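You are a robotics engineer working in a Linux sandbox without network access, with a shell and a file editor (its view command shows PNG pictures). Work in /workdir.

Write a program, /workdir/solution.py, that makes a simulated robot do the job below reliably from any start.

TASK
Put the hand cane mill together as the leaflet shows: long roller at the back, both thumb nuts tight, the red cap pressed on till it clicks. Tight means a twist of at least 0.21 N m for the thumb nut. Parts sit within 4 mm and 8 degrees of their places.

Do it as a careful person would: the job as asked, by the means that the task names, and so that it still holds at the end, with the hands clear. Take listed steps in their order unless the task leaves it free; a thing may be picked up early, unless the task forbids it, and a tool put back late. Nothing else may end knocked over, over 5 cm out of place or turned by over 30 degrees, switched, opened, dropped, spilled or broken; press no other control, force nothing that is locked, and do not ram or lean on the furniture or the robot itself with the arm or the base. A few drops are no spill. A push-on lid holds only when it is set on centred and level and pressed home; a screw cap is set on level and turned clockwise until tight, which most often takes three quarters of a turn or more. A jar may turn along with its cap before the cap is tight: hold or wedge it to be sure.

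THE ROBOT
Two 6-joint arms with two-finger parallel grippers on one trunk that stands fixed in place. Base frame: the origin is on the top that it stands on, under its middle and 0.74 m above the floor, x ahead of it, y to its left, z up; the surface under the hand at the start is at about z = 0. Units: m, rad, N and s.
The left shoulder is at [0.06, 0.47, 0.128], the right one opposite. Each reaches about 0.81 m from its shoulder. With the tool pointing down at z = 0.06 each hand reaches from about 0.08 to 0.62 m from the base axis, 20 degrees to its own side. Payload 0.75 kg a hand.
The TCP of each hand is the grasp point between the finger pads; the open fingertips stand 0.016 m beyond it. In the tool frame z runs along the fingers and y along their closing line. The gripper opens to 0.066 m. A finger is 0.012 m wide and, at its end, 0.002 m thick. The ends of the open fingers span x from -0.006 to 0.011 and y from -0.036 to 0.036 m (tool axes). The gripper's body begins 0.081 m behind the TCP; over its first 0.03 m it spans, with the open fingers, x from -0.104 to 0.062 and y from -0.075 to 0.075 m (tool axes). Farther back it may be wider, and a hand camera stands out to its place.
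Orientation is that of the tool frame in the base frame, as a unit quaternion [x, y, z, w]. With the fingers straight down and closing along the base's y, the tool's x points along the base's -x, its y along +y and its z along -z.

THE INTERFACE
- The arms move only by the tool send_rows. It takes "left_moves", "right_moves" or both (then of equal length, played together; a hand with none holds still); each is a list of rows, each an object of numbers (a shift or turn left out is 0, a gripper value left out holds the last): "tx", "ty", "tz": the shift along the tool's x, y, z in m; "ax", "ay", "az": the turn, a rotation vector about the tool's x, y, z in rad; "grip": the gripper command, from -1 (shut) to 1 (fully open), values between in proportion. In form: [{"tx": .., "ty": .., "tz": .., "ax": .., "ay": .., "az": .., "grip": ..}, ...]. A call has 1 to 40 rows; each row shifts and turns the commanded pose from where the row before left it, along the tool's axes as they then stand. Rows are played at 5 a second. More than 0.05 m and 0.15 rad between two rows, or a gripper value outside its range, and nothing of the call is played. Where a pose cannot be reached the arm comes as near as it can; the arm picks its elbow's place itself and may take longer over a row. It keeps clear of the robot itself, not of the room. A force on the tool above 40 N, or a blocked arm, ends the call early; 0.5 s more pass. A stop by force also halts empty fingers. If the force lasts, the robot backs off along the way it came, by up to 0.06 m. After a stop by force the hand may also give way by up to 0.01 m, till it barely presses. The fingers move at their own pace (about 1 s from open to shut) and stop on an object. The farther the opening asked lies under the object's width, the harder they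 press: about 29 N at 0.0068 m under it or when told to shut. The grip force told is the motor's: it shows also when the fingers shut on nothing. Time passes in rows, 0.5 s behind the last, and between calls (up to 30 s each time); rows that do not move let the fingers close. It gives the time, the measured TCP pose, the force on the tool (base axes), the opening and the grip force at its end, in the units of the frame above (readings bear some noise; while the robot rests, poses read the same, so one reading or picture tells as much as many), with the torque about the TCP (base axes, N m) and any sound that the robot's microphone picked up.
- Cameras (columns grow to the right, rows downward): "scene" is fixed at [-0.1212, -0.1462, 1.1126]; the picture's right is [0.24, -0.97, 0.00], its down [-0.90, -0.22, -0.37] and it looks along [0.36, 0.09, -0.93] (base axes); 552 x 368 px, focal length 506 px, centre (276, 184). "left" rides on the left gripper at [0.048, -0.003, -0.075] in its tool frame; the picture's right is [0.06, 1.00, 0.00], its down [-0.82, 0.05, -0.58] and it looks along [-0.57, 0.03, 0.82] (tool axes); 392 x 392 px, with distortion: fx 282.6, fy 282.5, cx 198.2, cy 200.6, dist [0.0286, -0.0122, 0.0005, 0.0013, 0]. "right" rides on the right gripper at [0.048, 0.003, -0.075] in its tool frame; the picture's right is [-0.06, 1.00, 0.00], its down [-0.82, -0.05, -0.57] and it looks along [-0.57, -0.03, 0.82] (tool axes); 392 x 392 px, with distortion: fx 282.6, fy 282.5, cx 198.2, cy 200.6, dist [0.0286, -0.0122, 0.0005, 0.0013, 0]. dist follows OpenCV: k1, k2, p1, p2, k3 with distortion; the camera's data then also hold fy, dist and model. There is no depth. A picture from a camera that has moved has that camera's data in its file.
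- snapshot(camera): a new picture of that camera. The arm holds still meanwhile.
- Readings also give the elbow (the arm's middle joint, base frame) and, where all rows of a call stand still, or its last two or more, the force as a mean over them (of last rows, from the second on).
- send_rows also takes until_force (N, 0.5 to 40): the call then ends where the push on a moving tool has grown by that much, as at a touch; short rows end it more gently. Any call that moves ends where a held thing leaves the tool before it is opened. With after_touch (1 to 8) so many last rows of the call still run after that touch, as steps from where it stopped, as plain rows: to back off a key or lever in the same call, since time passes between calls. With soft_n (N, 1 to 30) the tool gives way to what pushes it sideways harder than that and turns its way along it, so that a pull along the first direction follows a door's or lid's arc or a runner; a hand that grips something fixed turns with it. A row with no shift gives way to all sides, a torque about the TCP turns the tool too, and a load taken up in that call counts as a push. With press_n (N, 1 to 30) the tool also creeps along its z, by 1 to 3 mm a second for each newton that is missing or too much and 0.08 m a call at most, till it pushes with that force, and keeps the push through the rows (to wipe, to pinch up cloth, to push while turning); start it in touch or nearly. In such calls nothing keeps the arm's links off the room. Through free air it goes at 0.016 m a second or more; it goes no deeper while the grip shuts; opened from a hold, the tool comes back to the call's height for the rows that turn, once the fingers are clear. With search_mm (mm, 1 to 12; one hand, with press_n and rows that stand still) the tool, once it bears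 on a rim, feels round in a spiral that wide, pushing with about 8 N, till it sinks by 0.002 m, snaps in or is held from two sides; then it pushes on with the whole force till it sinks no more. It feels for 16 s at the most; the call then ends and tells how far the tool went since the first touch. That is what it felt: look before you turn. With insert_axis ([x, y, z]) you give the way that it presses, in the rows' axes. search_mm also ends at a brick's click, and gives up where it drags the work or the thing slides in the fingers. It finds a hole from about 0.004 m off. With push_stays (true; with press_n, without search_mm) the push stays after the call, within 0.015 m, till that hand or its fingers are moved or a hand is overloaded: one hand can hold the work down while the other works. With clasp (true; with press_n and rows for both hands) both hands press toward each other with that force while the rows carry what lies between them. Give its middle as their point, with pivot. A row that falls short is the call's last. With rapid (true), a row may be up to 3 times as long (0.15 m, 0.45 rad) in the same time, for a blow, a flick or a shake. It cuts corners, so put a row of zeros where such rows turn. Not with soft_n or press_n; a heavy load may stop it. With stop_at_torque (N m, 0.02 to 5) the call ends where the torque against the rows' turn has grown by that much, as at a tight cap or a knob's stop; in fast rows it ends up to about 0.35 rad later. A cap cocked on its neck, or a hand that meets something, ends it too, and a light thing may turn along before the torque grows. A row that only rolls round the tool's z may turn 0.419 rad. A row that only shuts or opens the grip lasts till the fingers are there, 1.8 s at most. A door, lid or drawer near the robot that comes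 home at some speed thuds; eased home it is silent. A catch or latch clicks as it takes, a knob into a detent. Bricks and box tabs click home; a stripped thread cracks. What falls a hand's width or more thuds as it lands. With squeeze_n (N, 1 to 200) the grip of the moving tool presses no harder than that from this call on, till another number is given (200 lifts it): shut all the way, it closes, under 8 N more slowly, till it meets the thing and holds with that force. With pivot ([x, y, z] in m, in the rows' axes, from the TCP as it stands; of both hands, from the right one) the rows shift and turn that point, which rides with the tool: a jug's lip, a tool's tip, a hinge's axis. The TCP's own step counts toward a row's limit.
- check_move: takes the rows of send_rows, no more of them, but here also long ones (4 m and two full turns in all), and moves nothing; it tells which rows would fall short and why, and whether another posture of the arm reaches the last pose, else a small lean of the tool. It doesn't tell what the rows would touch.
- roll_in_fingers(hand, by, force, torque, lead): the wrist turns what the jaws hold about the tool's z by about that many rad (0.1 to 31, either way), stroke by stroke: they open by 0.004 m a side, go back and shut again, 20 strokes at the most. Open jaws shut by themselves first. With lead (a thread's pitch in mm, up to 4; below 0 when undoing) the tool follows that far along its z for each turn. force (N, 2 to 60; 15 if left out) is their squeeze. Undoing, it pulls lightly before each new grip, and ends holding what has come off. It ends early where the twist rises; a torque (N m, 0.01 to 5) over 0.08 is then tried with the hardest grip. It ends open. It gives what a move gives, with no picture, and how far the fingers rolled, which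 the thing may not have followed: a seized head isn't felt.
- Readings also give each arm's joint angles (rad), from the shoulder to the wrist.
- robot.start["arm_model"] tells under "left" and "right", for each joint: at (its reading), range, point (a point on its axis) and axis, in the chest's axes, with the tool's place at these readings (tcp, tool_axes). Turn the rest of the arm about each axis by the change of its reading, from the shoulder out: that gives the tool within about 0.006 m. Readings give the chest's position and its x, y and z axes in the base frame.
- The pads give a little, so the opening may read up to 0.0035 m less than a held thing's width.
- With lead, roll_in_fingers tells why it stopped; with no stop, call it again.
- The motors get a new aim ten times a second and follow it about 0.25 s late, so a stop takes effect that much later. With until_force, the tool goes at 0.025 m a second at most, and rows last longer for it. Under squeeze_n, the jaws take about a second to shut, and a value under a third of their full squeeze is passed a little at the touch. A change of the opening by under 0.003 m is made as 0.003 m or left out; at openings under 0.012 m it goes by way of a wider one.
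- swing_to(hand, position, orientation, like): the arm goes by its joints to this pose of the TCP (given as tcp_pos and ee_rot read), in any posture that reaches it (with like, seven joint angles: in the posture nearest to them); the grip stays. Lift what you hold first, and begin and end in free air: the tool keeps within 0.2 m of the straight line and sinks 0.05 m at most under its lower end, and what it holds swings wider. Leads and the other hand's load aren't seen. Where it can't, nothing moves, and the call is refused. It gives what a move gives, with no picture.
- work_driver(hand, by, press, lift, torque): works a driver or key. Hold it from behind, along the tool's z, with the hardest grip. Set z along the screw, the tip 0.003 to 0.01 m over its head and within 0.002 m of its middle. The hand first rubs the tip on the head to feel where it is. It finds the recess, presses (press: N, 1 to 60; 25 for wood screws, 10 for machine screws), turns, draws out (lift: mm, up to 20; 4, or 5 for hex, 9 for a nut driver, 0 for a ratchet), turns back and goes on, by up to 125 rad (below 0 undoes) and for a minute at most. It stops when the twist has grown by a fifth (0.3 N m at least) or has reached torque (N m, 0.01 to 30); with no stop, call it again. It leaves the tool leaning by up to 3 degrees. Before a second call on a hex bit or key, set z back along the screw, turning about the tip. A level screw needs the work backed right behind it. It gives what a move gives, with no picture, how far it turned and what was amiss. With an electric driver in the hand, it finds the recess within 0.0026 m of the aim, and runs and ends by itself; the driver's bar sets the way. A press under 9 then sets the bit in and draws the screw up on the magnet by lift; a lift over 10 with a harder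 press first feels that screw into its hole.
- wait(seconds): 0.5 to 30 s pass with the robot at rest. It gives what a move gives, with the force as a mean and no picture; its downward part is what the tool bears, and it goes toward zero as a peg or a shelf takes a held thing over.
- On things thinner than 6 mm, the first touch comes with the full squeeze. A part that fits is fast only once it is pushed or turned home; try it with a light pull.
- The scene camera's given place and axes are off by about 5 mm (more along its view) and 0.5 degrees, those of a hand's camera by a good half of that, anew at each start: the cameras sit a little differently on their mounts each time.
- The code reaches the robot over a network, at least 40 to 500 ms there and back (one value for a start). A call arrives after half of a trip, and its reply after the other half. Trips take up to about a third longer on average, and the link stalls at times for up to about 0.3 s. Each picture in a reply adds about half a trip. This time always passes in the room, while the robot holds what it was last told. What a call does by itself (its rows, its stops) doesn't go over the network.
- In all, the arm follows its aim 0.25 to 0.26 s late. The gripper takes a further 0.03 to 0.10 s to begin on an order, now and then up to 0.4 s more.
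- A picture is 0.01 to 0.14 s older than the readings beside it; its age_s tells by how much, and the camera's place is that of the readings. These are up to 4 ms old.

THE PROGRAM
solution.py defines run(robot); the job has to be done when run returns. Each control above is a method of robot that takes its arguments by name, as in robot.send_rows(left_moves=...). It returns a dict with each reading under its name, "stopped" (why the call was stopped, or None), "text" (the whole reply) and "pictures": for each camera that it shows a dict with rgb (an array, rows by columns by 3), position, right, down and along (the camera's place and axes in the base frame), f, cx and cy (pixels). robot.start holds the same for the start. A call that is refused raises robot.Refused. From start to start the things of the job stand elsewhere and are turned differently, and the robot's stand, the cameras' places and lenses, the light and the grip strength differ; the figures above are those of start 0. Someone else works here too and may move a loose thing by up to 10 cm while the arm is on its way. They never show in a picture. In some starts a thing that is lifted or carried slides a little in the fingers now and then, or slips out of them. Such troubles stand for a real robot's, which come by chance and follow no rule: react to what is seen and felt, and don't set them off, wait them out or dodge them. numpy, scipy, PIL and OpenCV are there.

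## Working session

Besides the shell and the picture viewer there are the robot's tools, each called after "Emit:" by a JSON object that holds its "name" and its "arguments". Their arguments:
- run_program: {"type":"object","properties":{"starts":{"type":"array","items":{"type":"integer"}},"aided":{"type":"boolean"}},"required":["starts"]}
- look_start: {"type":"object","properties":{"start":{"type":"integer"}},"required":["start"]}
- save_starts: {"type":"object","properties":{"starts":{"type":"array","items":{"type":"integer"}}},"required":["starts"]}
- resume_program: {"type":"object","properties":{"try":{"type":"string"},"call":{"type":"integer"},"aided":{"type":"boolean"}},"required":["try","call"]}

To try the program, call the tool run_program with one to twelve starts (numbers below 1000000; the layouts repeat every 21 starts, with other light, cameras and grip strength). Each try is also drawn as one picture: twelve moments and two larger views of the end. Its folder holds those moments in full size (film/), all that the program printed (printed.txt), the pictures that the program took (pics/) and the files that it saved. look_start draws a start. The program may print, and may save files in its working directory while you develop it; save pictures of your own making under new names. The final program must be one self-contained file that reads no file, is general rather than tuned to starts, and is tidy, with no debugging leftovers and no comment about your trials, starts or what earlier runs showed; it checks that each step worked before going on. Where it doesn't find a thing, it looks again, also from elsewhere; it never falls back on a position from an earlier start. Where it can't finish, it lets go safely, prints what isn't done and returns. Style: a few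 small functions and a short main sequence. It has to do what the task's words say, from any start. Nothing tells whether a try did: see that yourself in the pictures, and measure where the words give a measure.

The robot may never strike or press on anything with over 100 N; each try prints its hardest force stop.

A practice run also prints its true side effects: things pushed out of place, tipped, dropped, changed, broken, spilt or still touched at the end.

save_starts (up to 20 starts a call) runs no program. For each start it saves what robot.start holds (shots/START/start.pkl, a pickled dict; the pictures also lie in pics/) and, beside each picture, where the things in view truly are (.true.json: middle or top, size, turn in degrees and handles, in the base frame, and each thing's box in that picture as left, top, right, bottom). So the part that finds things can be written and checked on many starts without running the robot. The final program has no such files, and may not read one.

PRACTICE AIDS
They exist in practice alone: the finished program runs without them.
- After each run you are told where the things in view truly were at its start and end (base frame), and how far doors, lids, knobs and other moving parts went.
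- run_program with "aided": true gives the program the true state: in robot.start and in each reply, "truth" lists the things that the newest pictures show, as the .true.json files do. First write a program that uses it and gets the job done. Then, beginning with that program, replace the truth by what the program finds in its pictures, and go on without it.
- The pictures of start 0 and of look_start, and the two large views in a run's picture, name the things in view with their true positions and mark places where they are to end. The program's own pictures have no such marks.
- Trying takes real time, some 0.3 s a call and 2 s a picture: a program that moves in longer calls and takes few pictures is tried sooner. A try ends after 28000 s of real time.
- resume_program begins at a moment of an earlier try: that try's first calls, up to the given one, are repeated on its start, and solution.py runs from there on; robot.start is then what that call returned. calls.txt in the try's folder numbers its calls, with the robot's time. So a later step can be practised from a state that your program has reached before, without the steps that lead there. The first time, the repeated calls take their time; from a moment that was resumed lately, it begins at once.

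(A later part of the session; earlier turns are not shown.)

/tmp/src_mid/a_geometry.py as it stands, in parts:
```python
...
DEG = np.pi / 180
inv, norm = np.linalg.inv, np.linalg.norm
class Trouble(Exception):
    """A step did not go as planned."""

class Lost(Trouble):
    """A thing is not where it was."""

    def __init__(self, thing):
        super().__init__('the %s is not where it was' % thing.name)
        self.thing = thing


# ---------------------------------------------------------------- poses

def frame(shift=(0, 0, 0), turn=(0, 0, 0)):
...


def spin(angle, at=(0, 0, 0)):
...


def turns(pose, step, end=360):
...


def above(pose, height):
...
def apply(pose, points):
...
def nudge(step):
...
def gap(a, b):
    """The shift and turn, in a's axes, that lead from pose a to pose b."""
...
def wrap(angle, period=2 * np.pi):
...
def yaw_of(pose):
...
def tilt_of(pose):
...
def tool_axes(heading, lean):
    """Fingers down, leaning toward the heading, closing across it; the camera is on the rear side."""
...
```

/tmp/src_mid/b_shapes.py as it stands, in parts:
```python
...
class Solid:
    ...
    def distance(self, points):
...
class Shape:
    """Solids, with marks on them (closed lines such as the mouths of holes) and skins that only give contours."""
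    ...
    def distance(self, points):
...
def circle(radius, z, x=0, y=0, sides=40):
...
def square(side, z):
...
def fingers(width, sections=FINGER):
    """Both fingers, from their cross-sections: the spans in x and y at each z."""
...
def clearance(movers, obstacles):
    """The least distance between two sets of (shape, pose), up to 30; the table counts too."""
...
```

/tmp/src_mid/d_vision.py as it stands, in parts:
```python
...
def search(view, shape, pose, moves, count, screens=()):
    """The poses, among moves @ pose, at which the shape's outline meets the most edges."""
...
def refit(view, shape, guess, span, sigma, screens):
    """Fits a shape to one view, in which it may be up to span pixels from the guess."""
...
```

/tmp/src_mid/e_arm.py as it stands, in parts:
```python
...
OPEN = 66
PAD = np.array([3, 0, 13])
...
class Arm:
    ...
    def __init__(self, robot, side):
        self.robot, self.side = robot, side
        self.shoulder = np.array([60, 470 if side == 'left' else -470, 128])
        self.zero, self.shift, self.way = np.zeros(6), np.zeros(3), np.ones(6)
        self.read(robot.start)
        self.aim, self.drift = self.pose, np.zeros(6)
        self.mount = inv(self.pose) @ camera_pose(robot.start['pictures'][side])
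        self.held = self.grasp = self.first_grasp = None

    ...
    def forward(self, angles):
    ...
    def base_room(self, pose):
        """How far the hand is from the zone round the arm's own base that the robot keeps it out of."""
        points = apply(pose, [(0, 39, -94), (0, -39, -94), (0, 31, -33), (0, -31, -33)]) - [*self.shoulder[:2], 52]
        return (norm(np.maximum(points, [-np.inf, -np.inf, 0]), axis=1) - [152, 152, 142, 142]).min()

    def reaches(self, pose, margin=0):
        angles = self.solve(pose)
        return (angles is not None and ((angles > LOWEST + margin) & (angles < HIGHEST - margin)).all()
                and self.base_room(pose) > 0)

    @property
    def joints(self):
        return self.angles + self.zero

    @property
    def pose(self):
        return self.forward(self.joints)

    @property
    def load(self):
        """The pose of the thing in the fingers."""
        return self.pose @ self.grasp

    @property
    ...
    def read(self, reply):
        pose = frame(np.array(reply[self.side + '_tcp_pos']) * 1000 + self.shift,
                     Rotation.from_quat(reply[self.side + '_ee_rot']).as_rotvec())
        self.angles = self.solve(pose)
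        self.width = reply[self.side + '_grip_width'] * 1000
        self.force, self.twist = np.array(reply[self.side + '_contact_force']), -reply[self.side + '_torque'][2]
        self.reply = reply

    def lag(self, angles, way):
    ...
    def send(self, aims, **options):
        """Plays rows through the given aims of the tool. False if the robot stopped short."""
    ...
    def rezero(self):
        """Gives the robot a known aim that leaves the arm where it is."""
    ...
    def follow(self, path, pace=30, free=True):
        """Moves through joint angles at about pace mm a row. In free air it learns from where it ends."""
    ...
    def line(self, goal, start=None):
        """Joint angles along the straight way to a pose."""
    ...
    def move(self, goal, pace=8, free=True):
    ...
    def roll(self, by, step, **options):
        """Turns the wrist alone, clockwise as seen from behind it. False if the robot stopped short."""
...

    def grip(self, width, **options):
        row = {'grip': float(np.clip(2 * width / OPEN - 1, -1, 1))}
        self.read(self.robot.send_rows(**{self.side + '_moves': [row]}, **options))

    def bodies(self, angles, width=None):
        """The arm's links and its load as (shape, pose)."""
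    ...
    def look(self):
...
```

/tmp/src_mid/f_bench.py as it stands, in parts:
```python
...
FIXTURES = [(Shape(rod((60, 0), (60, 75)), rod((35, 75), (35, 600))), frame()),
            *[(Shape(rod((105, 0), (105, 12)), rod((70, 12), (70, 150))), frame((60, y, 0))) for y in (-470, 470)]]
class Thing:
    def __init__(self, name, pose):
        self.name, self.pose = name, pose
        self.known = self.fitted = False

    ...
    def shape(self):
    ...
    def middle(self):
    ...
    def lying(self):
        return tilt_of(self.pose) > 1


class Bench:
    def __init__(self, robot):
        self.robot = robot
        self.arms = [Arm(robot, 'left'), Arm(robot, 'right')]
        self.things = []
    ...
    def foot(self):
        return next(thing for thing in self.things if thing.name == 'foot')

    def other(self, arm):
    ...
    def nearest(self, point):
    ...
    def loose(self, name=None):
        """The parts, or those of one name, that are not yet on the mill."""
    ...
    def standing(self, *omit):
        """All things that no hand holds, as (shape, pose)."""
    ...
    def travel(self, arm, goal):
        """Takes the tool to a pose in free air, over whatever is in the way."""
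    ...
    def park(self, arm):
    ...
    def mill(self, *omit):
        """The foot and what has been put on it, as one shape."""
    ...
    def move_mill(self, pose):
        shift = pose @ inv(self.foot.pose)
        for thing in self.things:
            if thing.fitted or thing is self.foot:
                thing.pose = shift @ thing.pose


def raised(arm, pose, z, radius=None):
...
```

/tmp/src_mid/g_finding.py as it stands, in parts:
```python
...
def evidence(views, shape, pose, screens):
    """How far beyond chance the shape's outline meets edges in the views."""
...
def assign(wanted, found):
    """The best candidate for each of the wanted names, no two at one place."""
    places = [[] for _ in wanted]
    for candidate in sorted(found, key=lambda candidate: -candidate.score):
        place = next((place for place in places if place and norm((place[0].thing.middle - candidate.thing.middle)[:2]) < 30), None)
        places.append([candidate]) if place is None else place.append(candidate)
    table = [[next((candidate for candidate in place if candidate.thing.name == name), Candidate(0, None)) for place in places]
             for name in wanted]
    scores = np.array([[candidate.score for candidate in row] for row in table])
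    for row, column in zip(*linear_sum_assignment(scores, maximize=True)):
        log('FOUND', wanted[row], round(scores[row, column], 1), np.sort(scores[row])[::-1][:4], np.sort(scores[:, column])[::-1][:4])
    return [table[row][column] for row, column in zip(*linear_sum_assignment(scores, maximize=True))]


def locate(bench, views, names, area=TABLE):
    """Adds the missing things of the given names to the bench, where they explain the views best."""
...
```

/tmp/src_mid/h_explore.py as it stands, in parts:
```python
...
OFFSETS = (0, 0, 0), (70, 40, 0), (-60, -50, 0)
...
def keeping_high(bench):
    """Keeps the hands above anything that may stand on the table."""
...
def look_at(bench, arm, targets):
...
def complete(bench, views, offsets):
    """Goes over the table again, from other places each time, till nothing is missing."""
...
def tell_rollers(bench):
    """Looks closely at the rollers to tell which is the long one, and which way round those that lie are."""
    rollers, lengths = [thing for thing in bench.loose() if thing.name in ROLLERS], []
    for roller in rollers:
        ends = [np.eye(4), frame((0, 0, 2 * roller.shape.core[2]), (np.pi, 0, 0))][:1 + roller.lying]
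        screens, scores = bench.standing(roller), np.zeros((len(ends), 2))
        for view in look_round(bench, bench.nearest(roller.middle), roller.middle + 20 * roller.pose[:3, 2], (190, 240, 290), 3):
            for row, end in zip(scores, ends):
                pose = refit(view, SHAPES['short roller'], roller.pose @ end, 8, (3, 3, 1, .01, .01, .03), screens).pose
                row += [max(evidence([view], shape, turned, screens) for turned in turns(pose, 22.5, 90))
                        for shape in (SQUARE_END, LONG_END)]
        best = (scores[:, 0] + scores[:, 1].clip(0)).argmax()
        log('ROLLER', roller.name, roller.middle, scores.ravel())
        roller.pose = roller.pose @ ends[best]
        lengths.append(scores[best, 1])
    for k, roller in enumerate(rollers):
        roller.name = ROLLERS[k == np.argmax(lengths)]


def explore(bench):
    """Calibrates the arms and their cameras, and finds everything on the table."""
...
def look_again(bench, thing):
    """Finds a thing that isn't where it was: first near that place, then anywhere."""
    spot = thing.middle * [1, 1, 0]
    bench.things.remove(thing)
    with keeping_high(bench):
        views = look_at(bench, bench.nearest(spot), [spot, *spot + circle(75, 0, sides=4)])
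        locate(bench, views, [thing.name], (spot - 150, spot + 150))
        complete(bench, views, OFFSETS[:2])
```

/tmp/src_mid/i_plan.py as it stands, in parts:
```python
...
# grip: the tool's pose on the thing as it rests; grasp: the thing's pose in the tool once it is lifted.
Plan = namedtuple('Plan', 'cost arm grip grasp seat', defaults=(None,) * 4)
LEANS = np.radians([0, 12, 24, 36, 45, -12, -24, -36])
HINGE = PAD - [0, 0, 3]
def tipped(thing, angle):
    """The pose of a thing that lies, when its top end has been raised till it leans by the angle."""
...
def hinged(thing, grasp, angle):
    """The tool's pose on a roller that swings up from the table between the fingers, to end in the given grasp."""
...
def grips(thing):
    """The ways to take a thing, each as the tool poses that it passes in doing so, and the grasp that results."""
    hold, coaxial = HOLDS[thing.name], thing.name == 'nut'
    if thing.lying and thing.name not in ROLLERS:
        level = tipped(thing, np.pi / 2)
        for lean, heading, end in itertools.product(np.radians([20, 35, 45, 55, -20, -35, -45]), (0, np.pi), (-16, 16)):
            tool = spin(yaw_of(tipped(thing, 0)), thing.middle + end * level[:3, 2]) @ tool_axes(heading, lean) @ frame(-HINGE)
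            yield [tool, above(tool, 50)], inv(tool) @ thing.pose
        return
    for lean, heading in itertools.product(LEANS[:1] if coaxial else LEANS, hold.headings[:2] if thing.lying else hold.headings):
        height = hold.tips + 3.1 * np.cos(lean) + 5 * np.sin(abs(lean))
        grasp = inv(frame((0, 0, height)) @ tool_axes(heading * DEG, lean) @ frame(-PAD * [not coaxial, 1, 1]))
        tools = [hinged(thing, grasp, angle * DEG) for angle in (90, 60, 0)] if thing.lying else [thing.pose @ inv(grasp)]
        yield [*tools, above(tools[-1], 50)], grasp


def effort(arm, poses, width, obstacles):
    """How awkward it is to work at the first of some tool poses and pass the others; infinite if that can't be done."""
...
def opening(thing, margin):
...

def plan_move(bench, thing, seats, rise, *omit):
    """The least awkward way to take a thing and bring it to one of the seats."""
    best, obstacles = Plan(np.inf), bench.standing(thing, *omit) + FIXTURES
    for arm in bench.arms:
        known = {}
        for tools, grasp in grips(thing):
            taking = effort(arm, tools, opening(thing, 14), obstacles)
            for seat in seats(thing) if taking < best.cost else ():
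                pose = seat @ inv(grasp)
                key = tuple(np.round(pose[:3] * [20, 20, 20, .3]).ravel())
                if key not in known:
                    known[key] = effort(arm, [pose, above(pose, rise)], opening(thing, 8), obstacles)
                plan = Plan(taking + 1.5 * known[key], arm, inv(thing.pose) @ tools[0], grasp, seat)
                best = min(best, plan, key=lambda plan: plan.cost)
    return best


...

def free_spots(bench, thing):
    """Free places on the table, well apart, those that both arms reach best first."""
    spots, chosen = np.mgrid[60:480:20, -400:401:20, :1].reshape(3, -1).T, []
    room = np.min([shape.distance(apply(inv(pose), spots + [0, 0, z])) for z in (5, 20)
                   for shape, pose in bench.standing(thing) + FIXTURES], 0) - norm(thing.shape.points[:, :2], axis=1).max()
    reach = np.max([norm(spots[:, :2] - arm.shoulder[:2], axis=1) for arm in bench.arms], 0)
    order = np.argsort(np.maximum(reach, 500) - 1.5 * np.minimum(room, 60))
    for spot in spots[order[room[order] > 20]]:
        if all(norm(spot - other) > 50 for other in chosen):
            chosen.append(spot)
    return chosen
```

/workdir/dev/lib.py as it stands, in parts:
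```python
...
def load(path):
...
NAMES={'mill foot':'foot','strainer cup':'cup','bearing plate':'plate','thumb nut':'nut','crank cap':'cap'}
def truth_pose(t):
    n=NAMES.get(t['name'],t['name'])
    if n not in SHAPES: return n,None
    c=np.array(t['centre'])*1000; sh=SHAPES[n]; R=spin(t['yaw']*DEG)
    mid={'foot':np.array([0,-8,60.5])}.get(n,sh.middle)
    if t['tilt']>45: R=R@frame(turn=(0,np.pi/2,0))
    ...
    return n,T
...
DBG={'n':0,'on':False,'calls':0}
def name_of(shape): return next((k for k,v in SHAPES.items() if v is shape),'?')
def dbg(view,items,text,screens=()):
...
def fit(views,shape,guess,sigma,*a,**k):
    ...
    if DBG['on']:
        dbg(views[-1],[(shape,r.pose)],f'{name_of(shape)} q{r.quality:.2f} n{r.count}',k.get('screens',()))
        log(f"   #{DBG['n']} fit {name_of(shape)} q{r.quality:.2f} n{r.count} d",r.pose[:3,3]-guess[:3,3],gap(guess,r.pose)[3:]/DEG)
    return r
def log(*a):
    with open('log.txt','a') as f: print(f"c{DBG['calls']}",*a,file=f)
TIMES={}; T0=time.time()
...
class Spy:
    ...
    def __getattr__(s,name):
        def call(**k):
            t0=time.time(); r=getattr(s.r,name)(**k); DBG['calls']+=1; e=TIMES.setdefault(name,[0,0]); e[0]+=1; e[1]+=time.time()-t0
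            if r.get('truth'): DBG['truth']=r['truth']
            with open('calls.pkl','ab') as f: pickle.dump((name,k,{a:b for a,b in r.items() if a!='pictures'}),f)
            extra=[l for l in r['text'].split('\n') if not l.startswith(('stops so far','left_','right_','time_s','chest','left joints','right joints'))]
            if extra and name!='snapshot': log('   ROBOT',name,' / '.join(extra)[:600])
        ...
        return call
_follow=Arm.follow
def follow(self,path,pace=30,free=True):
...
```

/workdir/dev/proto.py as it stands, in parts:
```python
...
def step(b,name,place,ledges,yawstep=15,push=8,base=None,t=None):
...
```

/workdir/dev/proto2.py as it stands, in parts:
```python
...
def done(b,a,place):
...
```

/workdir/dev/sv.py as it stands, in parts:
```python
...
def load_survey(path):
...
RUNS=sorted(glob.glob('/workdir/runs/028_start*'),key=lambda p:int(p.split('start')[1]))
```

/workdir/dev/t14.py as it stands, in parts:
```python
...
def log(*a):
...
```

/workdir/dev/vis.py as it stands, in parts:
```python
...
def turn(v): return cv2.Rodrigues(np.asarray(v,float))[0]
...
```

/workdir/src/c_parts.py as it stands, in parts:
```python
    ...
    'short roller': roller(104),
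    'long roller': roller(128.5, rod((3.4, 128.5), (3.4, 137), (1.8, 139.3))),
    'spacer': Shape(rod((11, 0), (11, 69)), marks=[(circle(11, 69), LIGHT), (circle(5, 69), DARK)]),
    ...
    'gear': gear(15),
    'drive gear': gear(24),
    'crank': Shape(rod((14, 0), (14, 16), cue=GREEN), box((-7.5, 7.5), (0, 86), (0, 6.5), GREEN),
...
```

```bash
cd /workdir; python3 - <<'EOF'
import re
def sub(path, old, new):
    s=open(path).read(); assert s.count(old)==1,(path,old,s.count(old)); open(path,'w').write(s.replace(old,new))
sub('src/a_geometry.py','''class Lost(Trouble):
    """A thing is not where it was."""

    def __init__(self, thing):
        super().__init__('the %s is not where it was' % thing.name)
        self.thing = thing


''','')
sub('src/e_arm.py',"-reply[self.side + '_torque'][2]","reply[self.side + '_torque'][2]")
sub('src/e_arm.py',"        self.reply = reply\n","        self.clicks += 'click' in str(reply.get('heard'))\n        self.reply = reply\n")
sub('src/e_arm.py',"self.zero, self.shift, self.way = np.zeros(6), np.zeros(3), np.ones(6)","self.zero, self.shift, self.way, self.clicks = np.zeros(6), np.zeros(3), np.ones(6), 0")
sub('src/e_arm.py','''    def grip(self, width, **options):
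        row = {'grip': float(np.clip(2 * width / OPEN - 1, -1, 1))}
        self.read(self.robot.send_rows(**{self.side + '_moves': [row]}, **options))
''','''    def press(self, newtons):
        """Pushes straight down for some seconds, and eases off."""
        self.read(self.robot.send_rows(**{self.side + '_moves': [{}] * 20}, press_n=newtons,
                                       insert_axis=(-self.pose[2, :3]).tolist()))
        log('  PRESS', newtons, self.force, self.pose[:3, 3])
        self.rezero()

    def grip(self, width):
        row = {'grip': float(np.clip(2 * width / OPEN - 1, -1, 1))}
        self.read(self.robot.send_rows(**{self.side + '_moves': [row]}))
''')
sub('src/e_arm.py','''    @property
    def lowest(self):''','''    @property
    def holding(self):
        return self.held is not None and self.width > HOLDS[self.held.name].width - 6

    @property
    def lowest(self):''')
sub('src/f_bench.py',"self.known = self.fitted = False","self.known = self.fitted = self.lost = False")
sub('src/f_bench.py','''        return tilt_of(self.pose) > 1
''','''        return tilt_of(self.pose) > 1

    def give_up(self):
        """Notes that the thing must be looked for again, and ends what is being done."""
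        self.lost = True
        raise Trouble('the %s is not where it should be' % self.name)
''')
sub('src/h_explore.py','''    spot = thing.middle * [1, 1, 0]
    bench.things.remove(thing)
    with keeping_high(bench):
        views = look_at(bench, bench.nearest(spot), [spot, *spot + circle(75, 0, sides=4)])
        locate(bench, views, [thing.name], (spot - 150, spot + 150))
        complete(bench, views, OFFSETS[:2])
''','''    spot, riders = thing.middle * [1, 1, 0], [other for other in bench.things if other.fitted and thing is bench.foot]
    with keeping_high(bench):
        views = look_at(bench, bench.nearest(spot), [spot, *spot + circle(75, 0, sides=4)])
        bench.things[:] = [other for other in bench.things if other is not thing and other not in riders]
        locate(bench, views, [thing.name], (spot - 150, spot + 150))
        complete(bench, views, OFFSETS[:2])
    for rider in riders:
        rider.pose = bench.foot.pose @ inv(thing.pose) @ rider.pose
    bench.things += riders
''')
sub('src/f_bench.py','''        return next(thing for thing in self.things if thing.name == 'foot')
''','''        for thing in self.things:
            if thing.name == 'foot':
                return thing
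        raise Trouble('the foot does not show')
''')
sub('src/i_plan.py','''        level = tipped(thing, np.pi / 2)
        for lean, heading, end in itertools.product(np.radians([20, 35, 45, 55, -20, -35, -45]), (0, np.pi), (-16, 16)):
            tool = spin(yaw_of(tipped(thing, 0)), thing.middle + end * level[:3, 2]) @ tool_axes(heading, lean) @ frame(-HINGE)
            yield [tool, above(tool, 50)], inv(tool) @ thing.pose
        return
''','''        for lean, heading, end in itertools.product(np.radians([20, 35, 45, 55, -20, -35, -45]), (0, np.pi), (0, np.pi)):
            base = spin(yaw_of(tipped(thing, 0)) + end, thing.middle)
            tool = base @ frame((16, 0, 0)) @ tool_axes(heading, lean) @ frame(-HINGE)
            yield [tool, above(tool, 50)], inv(tool) @ base @ frame(turn=(0, np.pi / 2, 0)) @ frame(-thing.shape.core)
        return
''')
s=open('src/i_plan.py').read()
a=s.index('def plan_move'); b=s.index('def free_spots')
s=s[:a]+'''def cheapest(plans):
    return min(plans, key=lambda plan: plan.cost, default=Plan(np.inf))


def takings(bench, thing, *omit):
    """The ways to take a thing, with how awkward each is."""
    obstacles = bench.standing(thing, *omit) + FIXTURES
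    return [Plan(effort(arm, tools, opening(thing, 14), obstacles), arm, thing, inv(thing.pose) @ tools[0], grasp)
            for arm in bench.arms for tools, grasp in grips(thing)]


def plan_move(bench, thing, seats, rise):
    """The least awkward way to take a thing and lower it from a height on to one of its seats."""
    best, known, obstacles, seats = Plan(np.inf), {}, bench.standing(thing) + FIXTURES, seats(thing)
    for plan in sorted(takings(bench, thing), key=lambda plan: plan.cost):
        for seat in seats if plan.cost < best.cost else ():
            pose = seat @ inv(plan.grasp)
            key = plan.arm, *np.round(pose[:3] * [20, 20, 20, .3]).ravel()
            if key not in known:
                known[key] = effort(plan.arm, [pose, above(pose, rise)], opening(thing, 8), obstacles)
            best = cheapest([best, plan._replace(cost=plan.cost + 1.5 * known[key], seat=seat)])
    return best


def upright(thing, place):
    """Poses at which a thing stands at a place, at any turn."""
    return turns(place @ spin(yaw_of(inv(place) @ (tipped(thing, 0) if thing.lying else thing.pose))), 15)


'''+s[b:]
s=s.replace("Plan = namedtuple('Plan', 'cost arm grip grasp seat', defaults=(None,) * 4)","Plan = namedtuple('Plan', 'cost arm thing grip grasp seat', defaults=(None,) * 5)")
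s=s.replace("            chosen.append(spot)\n    return chosen","            chosen.append(spot)\n    return [frame(spot) for spot in chosen]")
open('src/i_plan.py','w').write(s)
EOF
cat > src/j_hands.py <<'EOF'


# ---------------------------------------------------------------- looking closely

UNSURE_TURNS = {'plate': (180, 360), 'gear': (10, 30), 'drive gear': (10, 30), **dict.fromkeys(ROLLERS, (15, 90))}
SQUARE_HOLES = {name: Shape(rod((13, 0), (13, top), cue=UNSEEN), rod((1, 0), (1, 1)), marks=[(square(10.5, top), DARK)])
                for name, top in (('gear', 15), ('drive gear', 24))}
SLIDES = np.array([nudge((x, 0, z, 0, swing * DEG, 0)) for x in range(-5, 6) for z in np.arange(-4.5, 17, 1.5)
                   for swing in np.arange(-6, 6.1, 1.5)])


def sight(bench, arm, thing, span, sigma):
    """Corrects a loose thing's pose from a new picture; the first one also settles which way it is turned."""
    view, screens = arm.look(), bench.standing(thing)
    unsure = thing.name in UNSURE_TURNS and not (thing.known or thing.lying)
    guesses = turns(thing.pose, *UNSURE_TURNS[thing.name]) if unsure else [thing.pose]
    found = max((refit(view, thing.shape, guess, span, sigma, screens) for guess in guesses), key=lambda found: found.quality)
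    log('SIGHT', thing.name, round(found.quality, 2), found.count, found.pose[:3, 3] - thing.pose[:3, 3])
    if found.quality < 0.28:
        thing.give_up()
    thing.pose, thing.known = found.pose, True
    if unsure and thing.name in SQUARE_HOLES:
        log('SQUARE', np.array([evidence([view], SQUARE_HOLES[thing.name], pose, screens) for pose in turns(thing.pose, 30, 90)]))
        thing.pose = max(turns(thing.pose, 30, 90), key=lambda pose: evidence([view], SQUARE_HOLES[thing.name], pose, screens))


def check_load(bench, arm, view):
    """Corrects where the thing sits in the fingers, in which it may slide and swing."""
    thing, pad, screens = arm.held, arm.pose @ frame(PAD), bench.standing()
    if not arm.holding:
        raise Trouble('the %s left the fingers' % thing.name)

    def refine(guess):
        return fit([view], thing.shape, guess, (1.2, .3, 1.2, .01, .03, .03), pad, spans=(4, 3, 2, 2), screens=screens)

    def merit(other):
        change = gap(pad, other.pose @ inv(found.pose) @ pad)
        return other.quality - 0.003 * norm(change[:3]) - 0.005 * norm(change[3:]) / DEG

    found = refine(arm.pose @ arm.first_grasp)
    if found.quality < 0.6:
        hinges = [pad @ frame(turn=(0, swing * DEG, 0)) for swing in (0, -13, 13, -26, 26)]
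        other = max((refine(guess) for hinge in hinges for guess in
                     search(view, thing.shape, hinge @ inv(pad) @ arm.load, hinge @ SLIDES @ inv(hinge), 3, screens)), key=merit)
        log('  alt', round(found.quality, 2), round(other.quality, 2), gap(pad, other.pose @ inv(found.pose) @ pad) / UNITS)
        if merit(other) > found.quality + 0.06:
            found, arm.first_grasp = other, inv(arm.pose) @ other.pose
    log('LOAD', thing.name, round(found.quality, 2), gap(pad, found.pose @ inv(arm.load) @ pad) / UNITS, round(arm.width, 1))
    arm.grasp = inv(arm.pose) @ found.pose


def check_mill(bench, arm, view, span):
    """Corrects where the mill stands."""
    screens = [(thing.shape, arm.load if thing is arm.held else thing.pose) for thing in bench.things
               if not thing.fitted and thing is not bench.foot]
    found = refit(view, bench.mill(), bench.foot.pose, span, (2, 2, 1.5, .008, .008, .008), screens)
    log('MILL', round(found.quality, 2), found.count, gap(bench.foot.pose, found.pose) / UNITS)
    if found.quality < 0.25:
        bench.foot.give_up()
    bench.move_mill(found.pose)


def watch(bench, arm, place, span=10):
    """Looks at the load and at the mill, and tells where the load is from its place."""
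    view = arm.look()
    check_mill(bench, arm, view, span)
    check_load(bench, arm, view)
    log('SEEN', gap(bench.foot.pose @ place, arm.load) / UNITS)
    return gap(bench.foot.pose @ place, arm.load)


# ---------------------------------------------------------------- taking

def approach(bench, plan, seats, rise):
    """Brings an open hand over the thing, and plans anew if that turns out to stand otherwise than was thought."""
    for _ in range(4):
        arm, thing = plan.arm, plan.thing
        log('PLAN', thing.name, arm.side, round(plan.cost, 1), 'lean', round(180 - tilt_of(plan.grasp) / DEG), thing.middle)
        before = thing.pose
        bench.park(bench.other(arm))
        arm.grip(opening(thing, 34))
        bench.travel(arm, above(thing.pose @ plan.grip, 50))
        sight(bench, arm, thing, 25, (6, 6, 1.5, .012, .012, .1))
        if norm(thing.pose[:3, 3] - before[:3, 3]) < 10 and norm(gap(before, thing.pose)[3:]) < 5 * DEG:
            return plan
        plan = plan_move(bench, thing, seats, rise)
        if not plan.arm:
            break
    raise Trouble('no way to take the %s to its place' % thing.name)


def close_on(bench, plan):
    """Lowers the fingers round the thing, checking where it is on the way, and shuts them."""
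    arm, thing = plan.arm, plan.thing
    arm.grip(opening(thing, 14))
    clear = min(40, thing.top - apply(thing.pose @ plan.grip, PAD)[2] + 11)
    for height, pace, sigma in ((clear, 10, 2), (0, 4, 1)):
        arm.move(above(thing.pose @ plan.grip, height), pace)
        sight(bench, arm, thing, 8, (sigma, sigma, 1.2, .007, .007, .04))
    for tries_left in (2, 1, 0):
        miss = gap(frame(PAD), inv(arm.pose) @ thing.pose @ plan.grip @ frame(PAD))
        if norm(miss[:3]) < 1.3 or not tries_left:
            break
        arm.move(thing.pose @ plan.grip, 2)
    log('miss', miss / UNITS)
    miss *= [1, 0, 1, 0, 1, not HOLDS[thing.name].flats]
    arm.held, arm.grasp = thing, frame(PAD) @ nudge(miss) @ frame(-PAD) @ plan.grasp
    arm.first_grasp = arm.grasp
    arm.grip(0)


def lift_clear(bench, arm):
    """Raises the hand straight up till its load is well free of everything."""
    rise = next((rise for rise in range(0, 150, 10)
                 if clearance([(arm.held.shape, above(arm.load, rise))], bench.standing()[:]) > 0), 0)
    arm.move(above(arm.pose, rise + 35), 6, free=False)


def take(bench, plan, seats, rise):
    """Picks a thing up; a roller that lies swings upright between the fingers. Returns the plan that was followed."""
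    plan = approach(bench, plan, seats, rise)
    arm, thing = plan.arm, plan.thing
    close_on(bench, plan)
    if thing.lying and thing.name in ROLLERS:
        arc = [hinged(thing, plan.grasp, angle * DEG) for angle in range(90, -1, -10)]
        arm.follow([angles for a, b in zip(arc, arc[1:]) for angles in arm.line(b, a)], 5, free=False)
    lift_clear(bench, arm)
    check_load(bench, arm, arm.look())
    return plan


# ---------------------------------------------------------------- placing

def bring(arm, seat, offset, free):
    """Moves the load to an offset from its seat, given in the seat's axes, and tells where it got to."""
    arm.move(seat @ frame(offset) @ inv(arm.grasp), 3, free)
    return gap(seat, arm.load)


def hover(arm, seat, spot, free):
    for _ in range(3):
        at = bring(arm, seat, spot, free)
        log('  over', np.array(spot), at / UNITS)
        if norm(at[:2] - spot[:2]) < 0.8:
            break
    return at


def descend(arm, seat, at, ledges):
    """Lowers the load till it stands, in short steps where it may catch."""
    track, height, stride = at[:2], at[2], 24
    while height > -6:
        before, near = at[2], [ledge for ledge in (*ledges, 0) if ledge < height + 5]
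        height = max([height - stride] + [min(ledge + 2, height - 3) for ledge in near])
        at = bring(arm, seat, (*track, height), free=False)
        log('  down', round(height, 1), at / UNITS, arm.force)
        if at[2] - height > (3 if before - at[2] < 0.8 else 7):
            break
        stride = 3 if at[2] - height > 2 else 24
    return at


def insert(bench, arm, place, ledges, depth=4):
    """Works the load down to within depth of its place on the foot, pecking where it catches on a ledge."""
    height, lead = ledges[0] + 3, np.zeros(2)
    for peck in range(24):
        seat = bench.foot.pose @ place
        aside = 0.45 * np.sqrt(max(0, peck - 1)) * np.array([np.cos(2.4 * peck), np.sin(2.4 * peck)])
        start = hover(arm, seat, (*aside + lead, height), height > ledges[0])
        end = descend(arm, seat, start, ledges)
        at = watch(bench, arm, place)
        if at[2] < depth:
            log('IN', arm.held.name, 'pecks', peck + 1)
            return
        lead = np.clip(0.7 * lead + 0.3 * (start - end)[:2], -1.5, 1.5)
        height = at[2] + 3
        arm.move(above(arm.pose, 3), 3, free=False)
    raise Trouble('the %s does not go in' % arm.held.name)


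def let_go(arm):
    """Opens the fingers and draws them up past the thing, which it returns."""
    thing = arm.held
    thing.pose, thing.known = arm.load, False
    arm.grip(opening(thing, 8))
    arm.held = None
    arm.move(above(arm.pose, min(45, thing.top - arm.lowest + 15)), 5, free=False)
    return thing


def set_down(bench, arm, seat):
    """Stands the load on the table."""
    bench.travel(arm, above(seat, 16) @ inv(arm.grasp))
    check_load(bench, arm, arm.look())
    descend(arm, seat, hover(arm, seat, (0, 0, 6), True), [])
    thing = let_go(arm)
    sight(bench, arm, thing, 15, (3, 3, 2, .02, .02, .05))


def put_aside(bench, arm):
    """Sets the load down on the free spot that is easiest to get to."""
    lift_clear(bench, arm)
    check_load(bench, arm, arm.look())
    obstacles, width = bench.obstacles(arm), opening(arm.held, 8)
    plan = cheapest(Plan(effort(arm, [seat @ inv(arm.grasp), above(seat, 45) @ inv(arm.grasp)], width, obstacles), seat=seat)
                    for spot in free_spots(bench, arm.held)[:20] for seat in turns(spot, 30))
    if plan.cost == np.inf:
        raise Trouble('no room to put the %s down' % arm.held.name)
    set_down(bench, arm, plan.seat)


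def shift(bench, thing, spots):
    """Moves a loose thing to one of some free spots."""
    def seats(thing):
        return [seat for spot in spots for seat in upright(thing, spot)]

    log('SHIFT', thing.name, thing.middle, [spot[:2, 3] for spot in spots])
    plan = plan_move(bench, thing, seats, 45)
    if not plan.arm:
        raise Trouble('no way to move the %s' % thing.name)
    plan = take(bench, plan, seats, 45)
    set_down(bench, plan.arm, plan.seat)


def make_room(bench, thing):
    """Moves the neighbour that is most in the way of taking a thing, if there is one; True if so."""
    neighbours = [other for other in bench.loose() if other is not thing and norm(other.middle - thing.middle) < 150]
    costs = [cheapest(takings(bench, thing, other)).cost for other in neighbours]
    if not neighbours or min(costs) + 6 >= cheapest(takings(bench, thing)).cost:
        return False
    neighbour = neighbours[np.argmin(costs)]
    shift(bench, neighbour, [spot for spot in free_spots(bench, neighbour) if norm(spot[:3, 3] - thing.middle) > 130][:6])
    return True


def hand_over(bench, thing, seats, rise, limit):
    """Moves a thing to a spot from which it is less awkward than the limit to take it on; True if there is one."""
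    home, best = thing.pose, Plan(limit - 3)
    for spot in free_spots(bench, thing)[:12]:
        there = plan_move(bench, thing, lambda thing: upright(thing, spot), 45)
        if there.cost < best.cost:
            thing.pose = there.seat
            best = cheapest([best, Plan(max(there.cost, plan_move(bench, thing, seats, rise).cost), seat=spot)])
            thing.pose = home
        if best.cost < 14:
            break
    if best.seat is not None:
        shift(bench, thing, [best.seat])
    return best.seat is not None


def fetch(bench, things, seats, rise):
    """Takes the handiest of some things, after moving it or a neighbour if that is needed. Returns the plan."""
    for _ in range(4):
        plan = cheapest(plan_move(bench, thing, seats, rise)._replace(thing=thing) for thing in things)
        if plan.cost < 20 or not (make_room(bench, plan.thing) or hand_over(bench, plan.thing, seats, rise, plan.cost)):
            if plan.arm:
                return take(bench, plan, seats, rise)
            break
    raise Trouble('no way to take the %s to its place' % things[0].name)
EOF
sed -i 's/bench.standing()\[:\]/bench.standing()/' src/j_hands.py
cat > src/k_job.py <<'EOF'


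# ---------------------------------------------------------------- thumb nuts and cap

THREAD_PITCH = 1.25
FREE_RUN = 28
TIGHT = 0.36


def wrist_range(bench, arm):
    """The wrist's angles between which the hand can roll where it is."""
    obstacles = bench.obstacles(arm)

    def free(angle):
        angles = np.r_[arm.joints[:5], angle]
        return clearance(arm.bodies(angles)[:1], obstacles) > 3 and arm.base_room(arm.forward(angles)) > 0

    return [[arm.angles[5], *itertools.takewhile(free, np.linspace(arm.angles[5], end, 30))][-1] for end in (-2.75, 2.75)]


def grip_anew(arm, angle, sink):
    """Lets the nut go, rolls back to a wrist angle, and holds it again, lightly."""
    arm.grip(opening(arm.held, 9))
    arm.send([arm.aim @ frame((0, 0, sink))])
    arm.roll(angle - arm.angles[5], 0.41)
    arm.grip(opening(arm.held, -4))


def tighten(arm):
    """Turns on in small steps till the twist is well over what is asked for; False if it stays low."""
    arm.grip(0)
    twists = []
    while len(twists) < 14 and max(twists, default=0) < TIGHT:
        arm.roll(0.05, 0.1)
        twists.append(arm.twist)
    log('TIGHTEN', np.array(twists))
    return np.median(twists[-3:]) > TIGHT - 0.08


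def screw_on(bench, arm, place, ledges):
    """Sets a nut on its stud, runs it down in strokes of the wrist, slowly toward the end, and tightens it."""
    insert(bench, arm, place, ledges, depth=11.5)
    (first, last), turned = wrist_range(bench, arm), 0
    log('RANGE', first, last)
    arm.rezero()
    arm.send([arm.aim @ frame((0, 0, 3))])
    while turned < 2 * FREE_RUN and last - first > 1:
        fast, before = turned < FREE_RUN - 1, arm.angles[5]
        free = arm.roll(min(last - before, FREE_RUN - turned if fast else np.inf), 0.41 if fast else 0.1, stop_at_torque=0.15)
        stroke = arm.angles[5] - before
        turned += stroke
        log('  stroke', round(turned, 1), free, arm.twist, arm.force, tr('nut'))
        if free or last - arm.angles[5] < 0.7:
            grip_anew(arm, first, stroke * THREAD_PITCH / (2 * np.pi))
        if not free and tighten(arm):
            return
    raise Trouble('the nut does not get tight')


def press_on(bench, arm, place, ledges):
    """Sets the cap on its pin and presses it till it clicks."""
    clicks = arm.clicks
    insert(bench, arm, place, ledges, depth=ledges[0] - 3)
    for newtons in (14, 22, 30, 30):
        if arm.clicks == clicks:
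            arm.press(newtons)
            watch(bench, arm, place)
    if arm.clicks == clicks:
        raise Trouble('the cap does not click')


# ---------------------------------------------------------------- the job

# Where a kind of part goes on the foot, the heights over that at which it may catch, its turns, and how it is put on.
Step = namedtuple('Step', 'name spots height ledges turns put', defaults=(None, insert))
STEPS = [Step('cup', [CUP_SEAT], 16, [14]),
         Step('bush', BEARINGS, 16.5, [13.5]),
         Step('short roller', BEARINGS[1:], 21, [57.4, 18, 13], range(15, 360, 30)),
         Step('long roller', BEARINGS[:1], 21, [57.4, 18, 13], range(0, 360, 90)),
         Step('spacer', STUDS, 30, [91]),
         Step('plate', [(0, PLATE_Y)], 99, [50.5, 26, 22, 8.5], [0]),
         Step('nut', STUDS, 107, [14, 7], put=screw_on),
         Step('drive gear', BEARINGS[:1], 107.5, [52.8, 42], range(0, 360, 90)),
         Step('gear', BEARINGS[1:], 107.5, [17.5, 11.8], range(15, 360, 30)),
         Step('crank', BEARINGS[:1], 131.5, [28.8, 18], [0]),
         Step('cap', BEARINGS[:1], 147.5, [12.8], put=press_on)]


def fitted_at(bench, names, place):
    """The part with one of the names that has been put on the foot over or under a place, if any."""
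    return next((thing for thing in bench.things if thing.fitted and thing.name in names
                 and norm((inv(bench.foot.pose) @ thing.pose - place)[:2, 3]) < 10), None)


def empty_places(bench, step):
    places = [frame((*spot, step.height)) for spot in step.spots]
    return [place for place in places if not fitted_at(bench, [step.name], place)]


def seats_for(bench, step, thing):
    """The poses that a thing may take on the mill; a gear's square hole has to match its roller's square."""
    for place in empty_places(bench, step):
        base = bench.foot.pose @ place
        for seat in [base @ spin(turn * DEG) for turn in step.turns] if step.turns else upright(thing, base):
            if step.name != 'gear' or abs(wrap(yaw_of(inv(fitted_at(bench, ROLLERS, place).pose) @ seat), np.pi / 2)) < 15 * DEG:
                yield seat


def leave(bench, arm, place):
    """Lets a part go on the mill, and checks that it sits in its place."""
    thing = let_go(arm)
    view, thing.pose = arm.look(), bench.foot.pose @ place
    check_mill(bench, arm, view, 10)
    seat = bench.foot.pose @ place
    found = refit(view, thing.shape, seat, 8, (1.5, 1.5, 2, .02, .02, .06), bench.standing(thing))
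    miss = gap(seat, found.pose)
    log('RESULT', thing.name, round(found.quality, 2), miss / UNITS, tr(thing.name))
    thing.fitted = found.quality > 0.25 and norm(miss[:3]) < 3.5 and norm(miss[3:5]) < 5 * DEG
    thing.pose = seat if thing.fitted else found.pose
    if not thing.fitted:
        raise Trouble('the %s does not sit in its place' % thing.name)


def fit_part(bench, step):
    """Puts one part of a step on the mill; one that stands there amiss comes first."""
    things = [thing for thing in bench.loose(step.name) if thing.pose[2, 3] > step.height - 5 > 0 and not thing.lying
              and bench.foot.shape.distance(apply(inv(bench.foot.pose), thing.middle[None]) * [1, 1, 0])[0] < 10]
    things = things or bench.loose(step.name)
    if not things:
        raise Trouble('no %s is to be found' % step.name)
    plan = fetch(bench, things, lambda thing: list(seats_for(bench, step, thing)), step.ledges[0] + 15)
    arm, place = plan.arm, inv(bench.foot.pose) @ plan.seat
    bench.travel(arm, above(plan.seat, step.ledges[0] + 12) @ inv(arm.grasp))
    watch(bench, arm, place, 20)
    step.put(bench, arm, place, step.ledges)
    leave(bench, arm, place)


def recover(bench):
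    """Finds what has been lost, and empties the hands."""
    for arm in bench.arms:
        if arm.held:
            arm.grip(0)
            if not arm.holding:
                let_go(arm).lost = True
    for thing in [thing for thing in bench.things if thing.lost]:
        look_again(bench, thing)
    for arm in bench.arms:
        if arm.held:
            put_aside(bench, arm)


def carry_out(bench, step):
    """Puts all parts of a step on the mill, starting afresh after trouble."""
    for _ in range(len(step.spots) + 5):
        try:
            recover(bench)
            log('=====', step.name, checkpoint(bench))
            fit_part(bench, step)
        except (Trouble, bench.robot.Refused) as trouble:
            print('Trouble with the %s: %s.' % (step.name, trouble))
            log('TROUBLE', trouble)
        if not empty_places(bench, step):
            return
    raise Trouble('the %s is not in its place' % step.name)


def withdraw(bench):
    """Sets down what a hand still holds, and takes both hands clear."""
    for arm in bench.arms:
        with suppress(Trouble, bench.robot.Refused):
            if arm.held:
                put_aside(bench, arm)
        with suppress(Trouble, bench.robot.Refused):
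            bench.park(arm)


def run(robot):
    bench, steps = Bench(robot), list(STEPS)
    try:
        explore(bench)
        while steps:
            carry_out(bench, steps[0])
            steps.pop(0)
        print('The mill is put together.')
    except (Trouble, robot.Refused) as trouble:
        print('Stopped: %s. Not done: %s.' % (trouble, ', '.join(step.name for step in steps)))
    withdraw(bench)
EOF
```

```text
(no output)
```

```bash
cd /workdir; python3 - <<'EOF'
def sub(path, old, new):
    s=open(path).read(); assert s.count(old)==1,(path,old,s.count(old)); open(path,'w').write(s.replace(old,new))
sub('src/g_finding.py','''    for row, column in zip(*linear_sum_assignment(scores, maximize=True)):
        log('FOUND', wanted[row], round(scores[row, column], 1), np.sort(scores[row])[::-1][:4], np.sort(scores[:, column])[::-1][:4])
''','''    log('FOUND', *[(wanted[r], round(float(scores[r, c]), 1)) for r, c in zip(*linear_sum_assignment(scores, maximize=True))])
''')
sub('src/k_job.py','''                let_go(arm).lost = True
''','''                thing = let_go(arm)
                thing.pose, thing.lost = frame(thing.middle * [1, 1, 0]), True
''')
EOF
cat dev/t14.py; cat dev/lay.py
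```

```text
from sv import *
import lib
def log(*a):
    if a[0]=='FOUND': OUT.append(a[1:])
lib.log=log
def report(b,D,views,p):
    T=[truth_pose(t) for t in D['truth']]; T=[(n,P) for n,P in T if P is not None]; F=[P for n,P in T if n=='foot'][0]; E=[]; o=''
    for n,P in T:
        c=[t for t in b.things if t.name==n and t.lying==(tilt_of(P)>1) and norm(t.middle-apply(P,t.shape.core))<(50 if t.lying else 20)]
        if c and not c[0].lying: E.append(c[0].middle-apply(P,c[0].shape.core))
        if not c: o+=f' MISSING {n}{P[:3,3].round()}'
        if c and abs(c[0].pose[2,3]-P[2,3])>3: o+=f' Z {n}'
        if c and (n in('plate','crank','foot')) and abs(wrap(yaw_of(c[0].pose@inv(P))))>.1: o+=f' YAW {n}'
    print(p[-7:],len(b.things),'err',np.mean(E,0)[:2].round(1),np.std(E,0)[:2].round(1),o,'|',' '.join(f"{n[:2]}{s}/{r[KINDS[n].count] if len(r)>KINDS[n].count else 0:.1f}/{c[1] if len(c)>1 else 0:.1f}" for n,s,r,c in OUT[2:]))
def prepare(p):
    b,D=load_survey(p); views=[]
    for r in D['rec'][2:]: v=view_of(b,r); v.arm=b.arms[r['side']=='right']; v.angles=r['angles']; views.append(v)
    b.things=[]; scene=[View(*D['scene']['pic'],[x for a in b.arms for x in a.bodies(a.joints)])]
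    return b,D,views,scene
OUT=[]
if __name__=='__main__':
  for p in [RUNS[i] for i in map(int,sys.argv[1:])]:
    b,D,views,scene=prepare(p); OUT=[]; t0=time.time(); tm=[]
    for f in (lambda:locate(b,scene,['leaflet','foot']),lambda:calibrate(b,views,40),lambda:locate(b,views,['plate','rack','crank','drive gear','bush','cap']),lambda:calibrate(b,views,14),lambda:locate(b,views,list(KINDS))):
        f(); tm.append(round(time.time()-t0))
        if len(tm)==4: pickle.dump(([(t.name,t.pose) for t in b.things],[v.camera for v in views]),open(p+'/stage.pkl','wb'))
        if len(tm)==int(os.environ.get('N',9)): break
    report(b,D,views,p); print(tm,flush=True)
    pickle.dump(([(t.name,t.pose) for t in b.things],[v.camera for v in views]),open(p+'/found.pkl','wb'))
import json,glob,pickle,numpy as np
SH={'L':np.array([0.06,0.47]),'R':np.array([0.06,-0.47])}
def things(s):
    out=[]
    fs=sorted(glob.glob(f'/workdir/shots/{s}/pics/*.true.json'),key=lambda f:'scene' not in f)
    for f in fs:
        for t in json.load(open(f))['things']:
            if not any(t['name']==o['name'] and np.linalg.norm(np.subtract(t['centre'],o['centre']))<0.005 for o in out): out.append(t)
    return out
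if __name__=='__main__':
  for s in range(20):
    T=things(s); f=[t for t in T if t['name']=='mill foot'][0]; c=np.array(f['centre'][:2])
    d={h:np.linalg.norm(c-SH[h]) for h in SH}
    st=pickle.load(open(f'shots/{s}/start.pkl','rb'))
    o=f"{s:2d} foot {c} {f['yaw']:.0f} L{d['L']:.2f} R{d['R']:.2f} |"
    for t in sorted(T,key=lambda t:t['name']):
        if t is f: continue
        p=np.array(t['centre'][:2]); e={h:np.linalg.norm(p-SH[h]) for h in SH}
        h=min(SH,key=lambda h:max(e[h],d[h])); m=max(e[h],d[h])
        o+=f" {t['name'].replace('short ','s').replace('long ','l').replace('strainer ','').replace('bearing ','').replace('thumb ','').replace('drive ','d')[:3]}{'*' if t['tilt']>20 else ''}{h}{e[h]*100:.0f}"
    print(o)
```

```bash
cd /workdir; cp dev/lib.py dev/lib_old.py; python3 - <<'EOF'
s=open('/workdir/dev/lib.py').read()
s=s.replace("R=spin(t['yaw']*DEG)\n","R=spin((t['yaw']-90*(n=='crank'))*DEG)\n")
a=s.index('_follow=Arm.follow')
s=s[:a]+'''
UNITS=np.array([1,1,1,DEG,DEG,DEG])
def tlist(T): return [] if not T else T['things'] if isinstance(T,dict) else T
def tr(name):
    T=tlist(DBG.get('truth')); f=[x for x in T if x['name']=='mill foot']
    if not f: return None
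    F=truth_pose(f[0])[1]; P=[(apply(inv(F),np.array(x['centre'])*1000),x) for x in T if NAMES.get(x['name'],x['name'])==name]
    return [(p.round(1).tolist(),round(x['yaw']-f[0]['yaw'])%360,x['tilt']) for p,x in P if abs(p[0])<140 and abs(p[1])<70]
def checkpoint(b):
    os.makedirs('state',exist_ok=True)
    keep=('zero','shift','way','shoulder','mount','aim','drift','angles','width','clicks')
    pickle.dump(([{k:getattr(a,k) for k in keep} for a in b.arms],[dict(vars(t)) for t in b.things]),open(f"state/{DBG['calls']}.pkl",'wb'))
    return f"t{DBG.get('time',0):.0f} cpu{time.process_time():.0f}"
def restore(robot,path):
    A,T=pickle.load(open(path,'rb'))
    robot.start.setdefault('pictures',{})
    for s in('left','right'): robot.start['pictures'][s]=dict(position=[0,0,0],right=[1,0,0],down=[0,1,0],along=[0,0,1])
    b=Bench(robot)
    for a,v in zip(b.arms,A): vars(a).update(v)
    for v in T: t=Thing(v['name'],v['pose']); vars(t).update(v); b.things.append(t)
    return b
def pack(view): return dict(rgb=(view.image*255+.5).astype(np.uint8),f=view.focal[0],fy=view.focal[1],cx=view.centre[0]+.5,cy=view.centre[1]+.5,dist=view.dist),view.camera
def quiet(f):
    def g(*a,**k):
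        on=DBG['on']; DBG['on']=False
        try: return f(*a,**k)
        finally: DBG['on']=on
    return g
def record(kind,bench,arm,view,**k):
    with open('views.pkl','ab') as f: pickle.dump(dict(kind=kind,view=pack(view),side=arm.side,pose=arm.pose,width=arm.width,grasp=arm.grasp,first=arm.first_grasp,held=bench.things.index(arm.held) if arm.held else None,things=[dict(vars(t)) for t in bench.things],call=DBG['calls'],truth=DBG.get('truth'),**k),f)
_check_load=quiet(check_load)
def check_load(bench,arm,view):
    record('load',bench,arm,view)
    try: return _check_load(bench,arm,view)
    finally: dbg(view,[(arm.held.shape,arm.load)],'load '+arm.held.name,bench.standing())
_check_mill=check_mill
def check_mill(bench,arm,view,span):
    record('mill',bench,arm,view,span=span); return _check_mill(bench,arm,view,span)
_look=Arm.look
def look(self): DBG['view']=_look(self); return DBG['view']
Arm.look=look
_sight=quiet(sight)
def sight(bench,arm,thing,span,sigma):
    before=thing.pose,thing.known
    try: return _sight(bench,arm,thing,span,sigma)
    finally:
        record('sight',bench,arm,DBG['view'],thing=bench.things.index(thing),before=before,span=span,sigma=sigma)
        dbg(DBG['view'],[(thing.shape,thing.pose)],'sight '+thing.name,bench.standing(thing))
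def audit(b):
    o=''
    for t in DBG.get('seen',{}).values():
        n,P=truth_pose(t)
        if P is None: continue
        c=[x for x in b.things if x.name==n and x.lying==(tilt_of(P)>1) and norm(x.middle-apply(P,x.shape.core))<(50 if x.lying else 15)]
        if not c: o+=f' MISSING {n}{P[:3,3].round()}'
        elif n in('plate','crank','foot') and abs(wrap(yaw_of(c[0].pose@inv(P))))>.1: o+=f' YAW {n} {wrap(yaw_of(c[0].pose@inv(P)))/DEG:.0f}'
    log('AUDIT',len(b.things),o)
_explore=quiet(explore)
def explore(b): _explore(b); audit(b)
look_again=quiet(look_again)
_run=run
def run(robot):
    try: _run(Spy(robot))
    except Exception:
        import traceback; log('CRASH',traceback.format_exc()); raise
    finally: log('END',DBG.get('time'),time.process_time())
'''
s=s.replace("""            if r.get('truth'): DBG['truth']=r['truth']
""","""            DBG['time']=r.get('time_s',DBG.get('time'))
            if r.get('truth'):
                DBG['truth']=r['truth']
                for t in tlist(r['truth']): DBG.setdefault('seen',{})[t['name'],*np.round(t['centre'],2)]=t
""")
s=s.replace("""        dbg(views[-1],[(shape,r.pose)],f'{name_of(shape)} q{r.quality:.2f} n{r.count}',k.get('screens',()))
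        log(f"   #{DBG['n']} fit {name_of(shape)} q{r.quality:.2f} n{r.count} d",r.pose[:3,3]-guess[:3,3],gap(guess,r.pose)[3:]/DEG)
""","""        dbg(views[-1],[(shape,r.pose)],f'{name_of(shape)} q{r.quality:.2f} n{r.count}',k.get('screens',()))
""")
s=s.replace("""print(f"c{DBG['calls']}",*a,file=f)""","""print(f"c{DBG['calls']} #{DBG['n']}",*a,file=f)""")
s=s.replace("if not l.startswith(('stops so far',","if not l.startswith(('stops so far','truth',")
open('/workdir/dev/lib.py','w').write(s)
EOF
cat > dev/dry.py <<'EOF'
from sv import *
import lib
class Kin:
    class Refused(Exception): pass
    def __init__(s,st): s.start=st
def dry(i):
    b,D=load_survey(RUNS[i]); b.robot=Kin(None); things,_=pickle.load(open(RUNS[i]+'/found.pkl','rb'))
    b.things=[Thing(n,p@spin(-np.pi/2) if n=='crank' and OLD else p) for n,p in things]
    b.things+=[Thing('wall',t.pose@frame((225,0,0))) for t in b.things if t.name=='leaflet']
    T=[truth_pose(t) for t in D['truth']]
    for t in b.things:
        c=[P for n,P in T if n==t.name and P is not None and norm(P[:3,3]-t.pose[:3,3])<15]
        if c and not t.lying and t.name!='foot': t.pose=frame(t.pose[:3,3])@spin(yaw_of(c[0]))
    out=[]
    def log(*a):
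        if a[0]=='PLAN': out.append(f'{a[1][:2]}:{a[2][0]}{a[3]:.0f}/{a[5]}')
        if a[0] in('SHIFT','TROUBLE'): out.append(f'[{a[0]} {a[1]}]')
    lib.log=log; lib.checkpoint=lambda b:0
    def follow(self,path,pace=30,free=True):
        for q in path:
            if not self.reaches(self.forward(q),-0.05): out.append('UNREACH')
        self.angles=path[-1]-self.zero; self.aim=self.forward(self.angles)
    def grip(self,w): self.width=max(w,HOLDS[self.held.name].width-2) if self.held else w
    Arm.follow=follow; Arm.grip=grip; Arm.look=lambda s:None
    for a in b.arms: a.force=0
    lib.sight=lambda bench,arm,thing,span,sigma:setattr(thing,'pose',above(thing.pose,-thing.pose[2,3]) if thing.pose[2,3]<0 else thing.pose)
    lib.check_load=lambda *a:None; lib.check_mill=lambda *a:None; lib.refit=lambda v,s,g,*a:Fit(g,1,100)
    def put(bench,arm,place,ledges):
        arm.move(bench.foot.pose@place@inv(arm.grasp))
        if arm.held.name=='nut': out.append('R%.1f'%np.diff(lib.wrist_range(bench,arm))[0])
    t0=time.time()
    try:
        for st in STEPS: lib.carry_out(b,st._replace(put=put))
    except Trouble as e: out.append('FAILED '+str(e))
    lib.withdraw(b)
    print(RUNS[i].split('_')[-1],' '.join(out),round(time.time()-t0),flush=True)
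OLD=True
if __name__=='__main__':
    for i in map(int,sys.argv[1:]): dry(i)
EOF
export OMP_NUM_THREADS=1 OPENBLAS_NUM_THREADS=1; cd dev; (python3 dry.py 0 > /tmp/d0.txt 2>&1 & python3 dry.py 1 > /tmp/d1.txt 2>&1; wait); cat /tmp/d0.txt /tmp/d1.txt
```

```text
start0 cu:r14/36 bu:r11/0 bu:r12/12 bu:l16/24 sh:l8/24 [SHIFT gear] ge:r6/0 sh:r9/24 lo:l11/36 sp:r6/0 sp:l6/12 pl:r8/0 nu:r7/0 R5.5 nu:r14/0 R5.5 dr:r5/0 ge:r10/0 ge:r11/0 cr:r7/0 ca:l17/36 149
Trouble with the gear: no gear is to be found.
Trouble with the gear: no gear is to be found.
Trouble with the gear: no gear is to be found.
Trouble with the gear: no gear is to be found.
Trouble with the gear: no gear is to be found.
Trouble with the gear: no gear is to be found.
start1 cu:r11/12 bu:r10/0 bu:r12/12 bu:r15/24 sh:l6/24 sh:l11/36 lo:l10/36 sp:l6/0 sp:r8/24 pl:r8/0 nu:r7/0 R5.5 nu:r7/0 R5.5 dr:r5/0 ge:r10/0 [TROUBLE no gear is to be found] [TROUBLE no gear is to be found] [TROUBLE no gear is to be found] [TROUBLE no gear is to be found] [TROUBLE no gear is to be found] [TROUBLE no gear is to be found] FAILED the gear is not in its place 132
```

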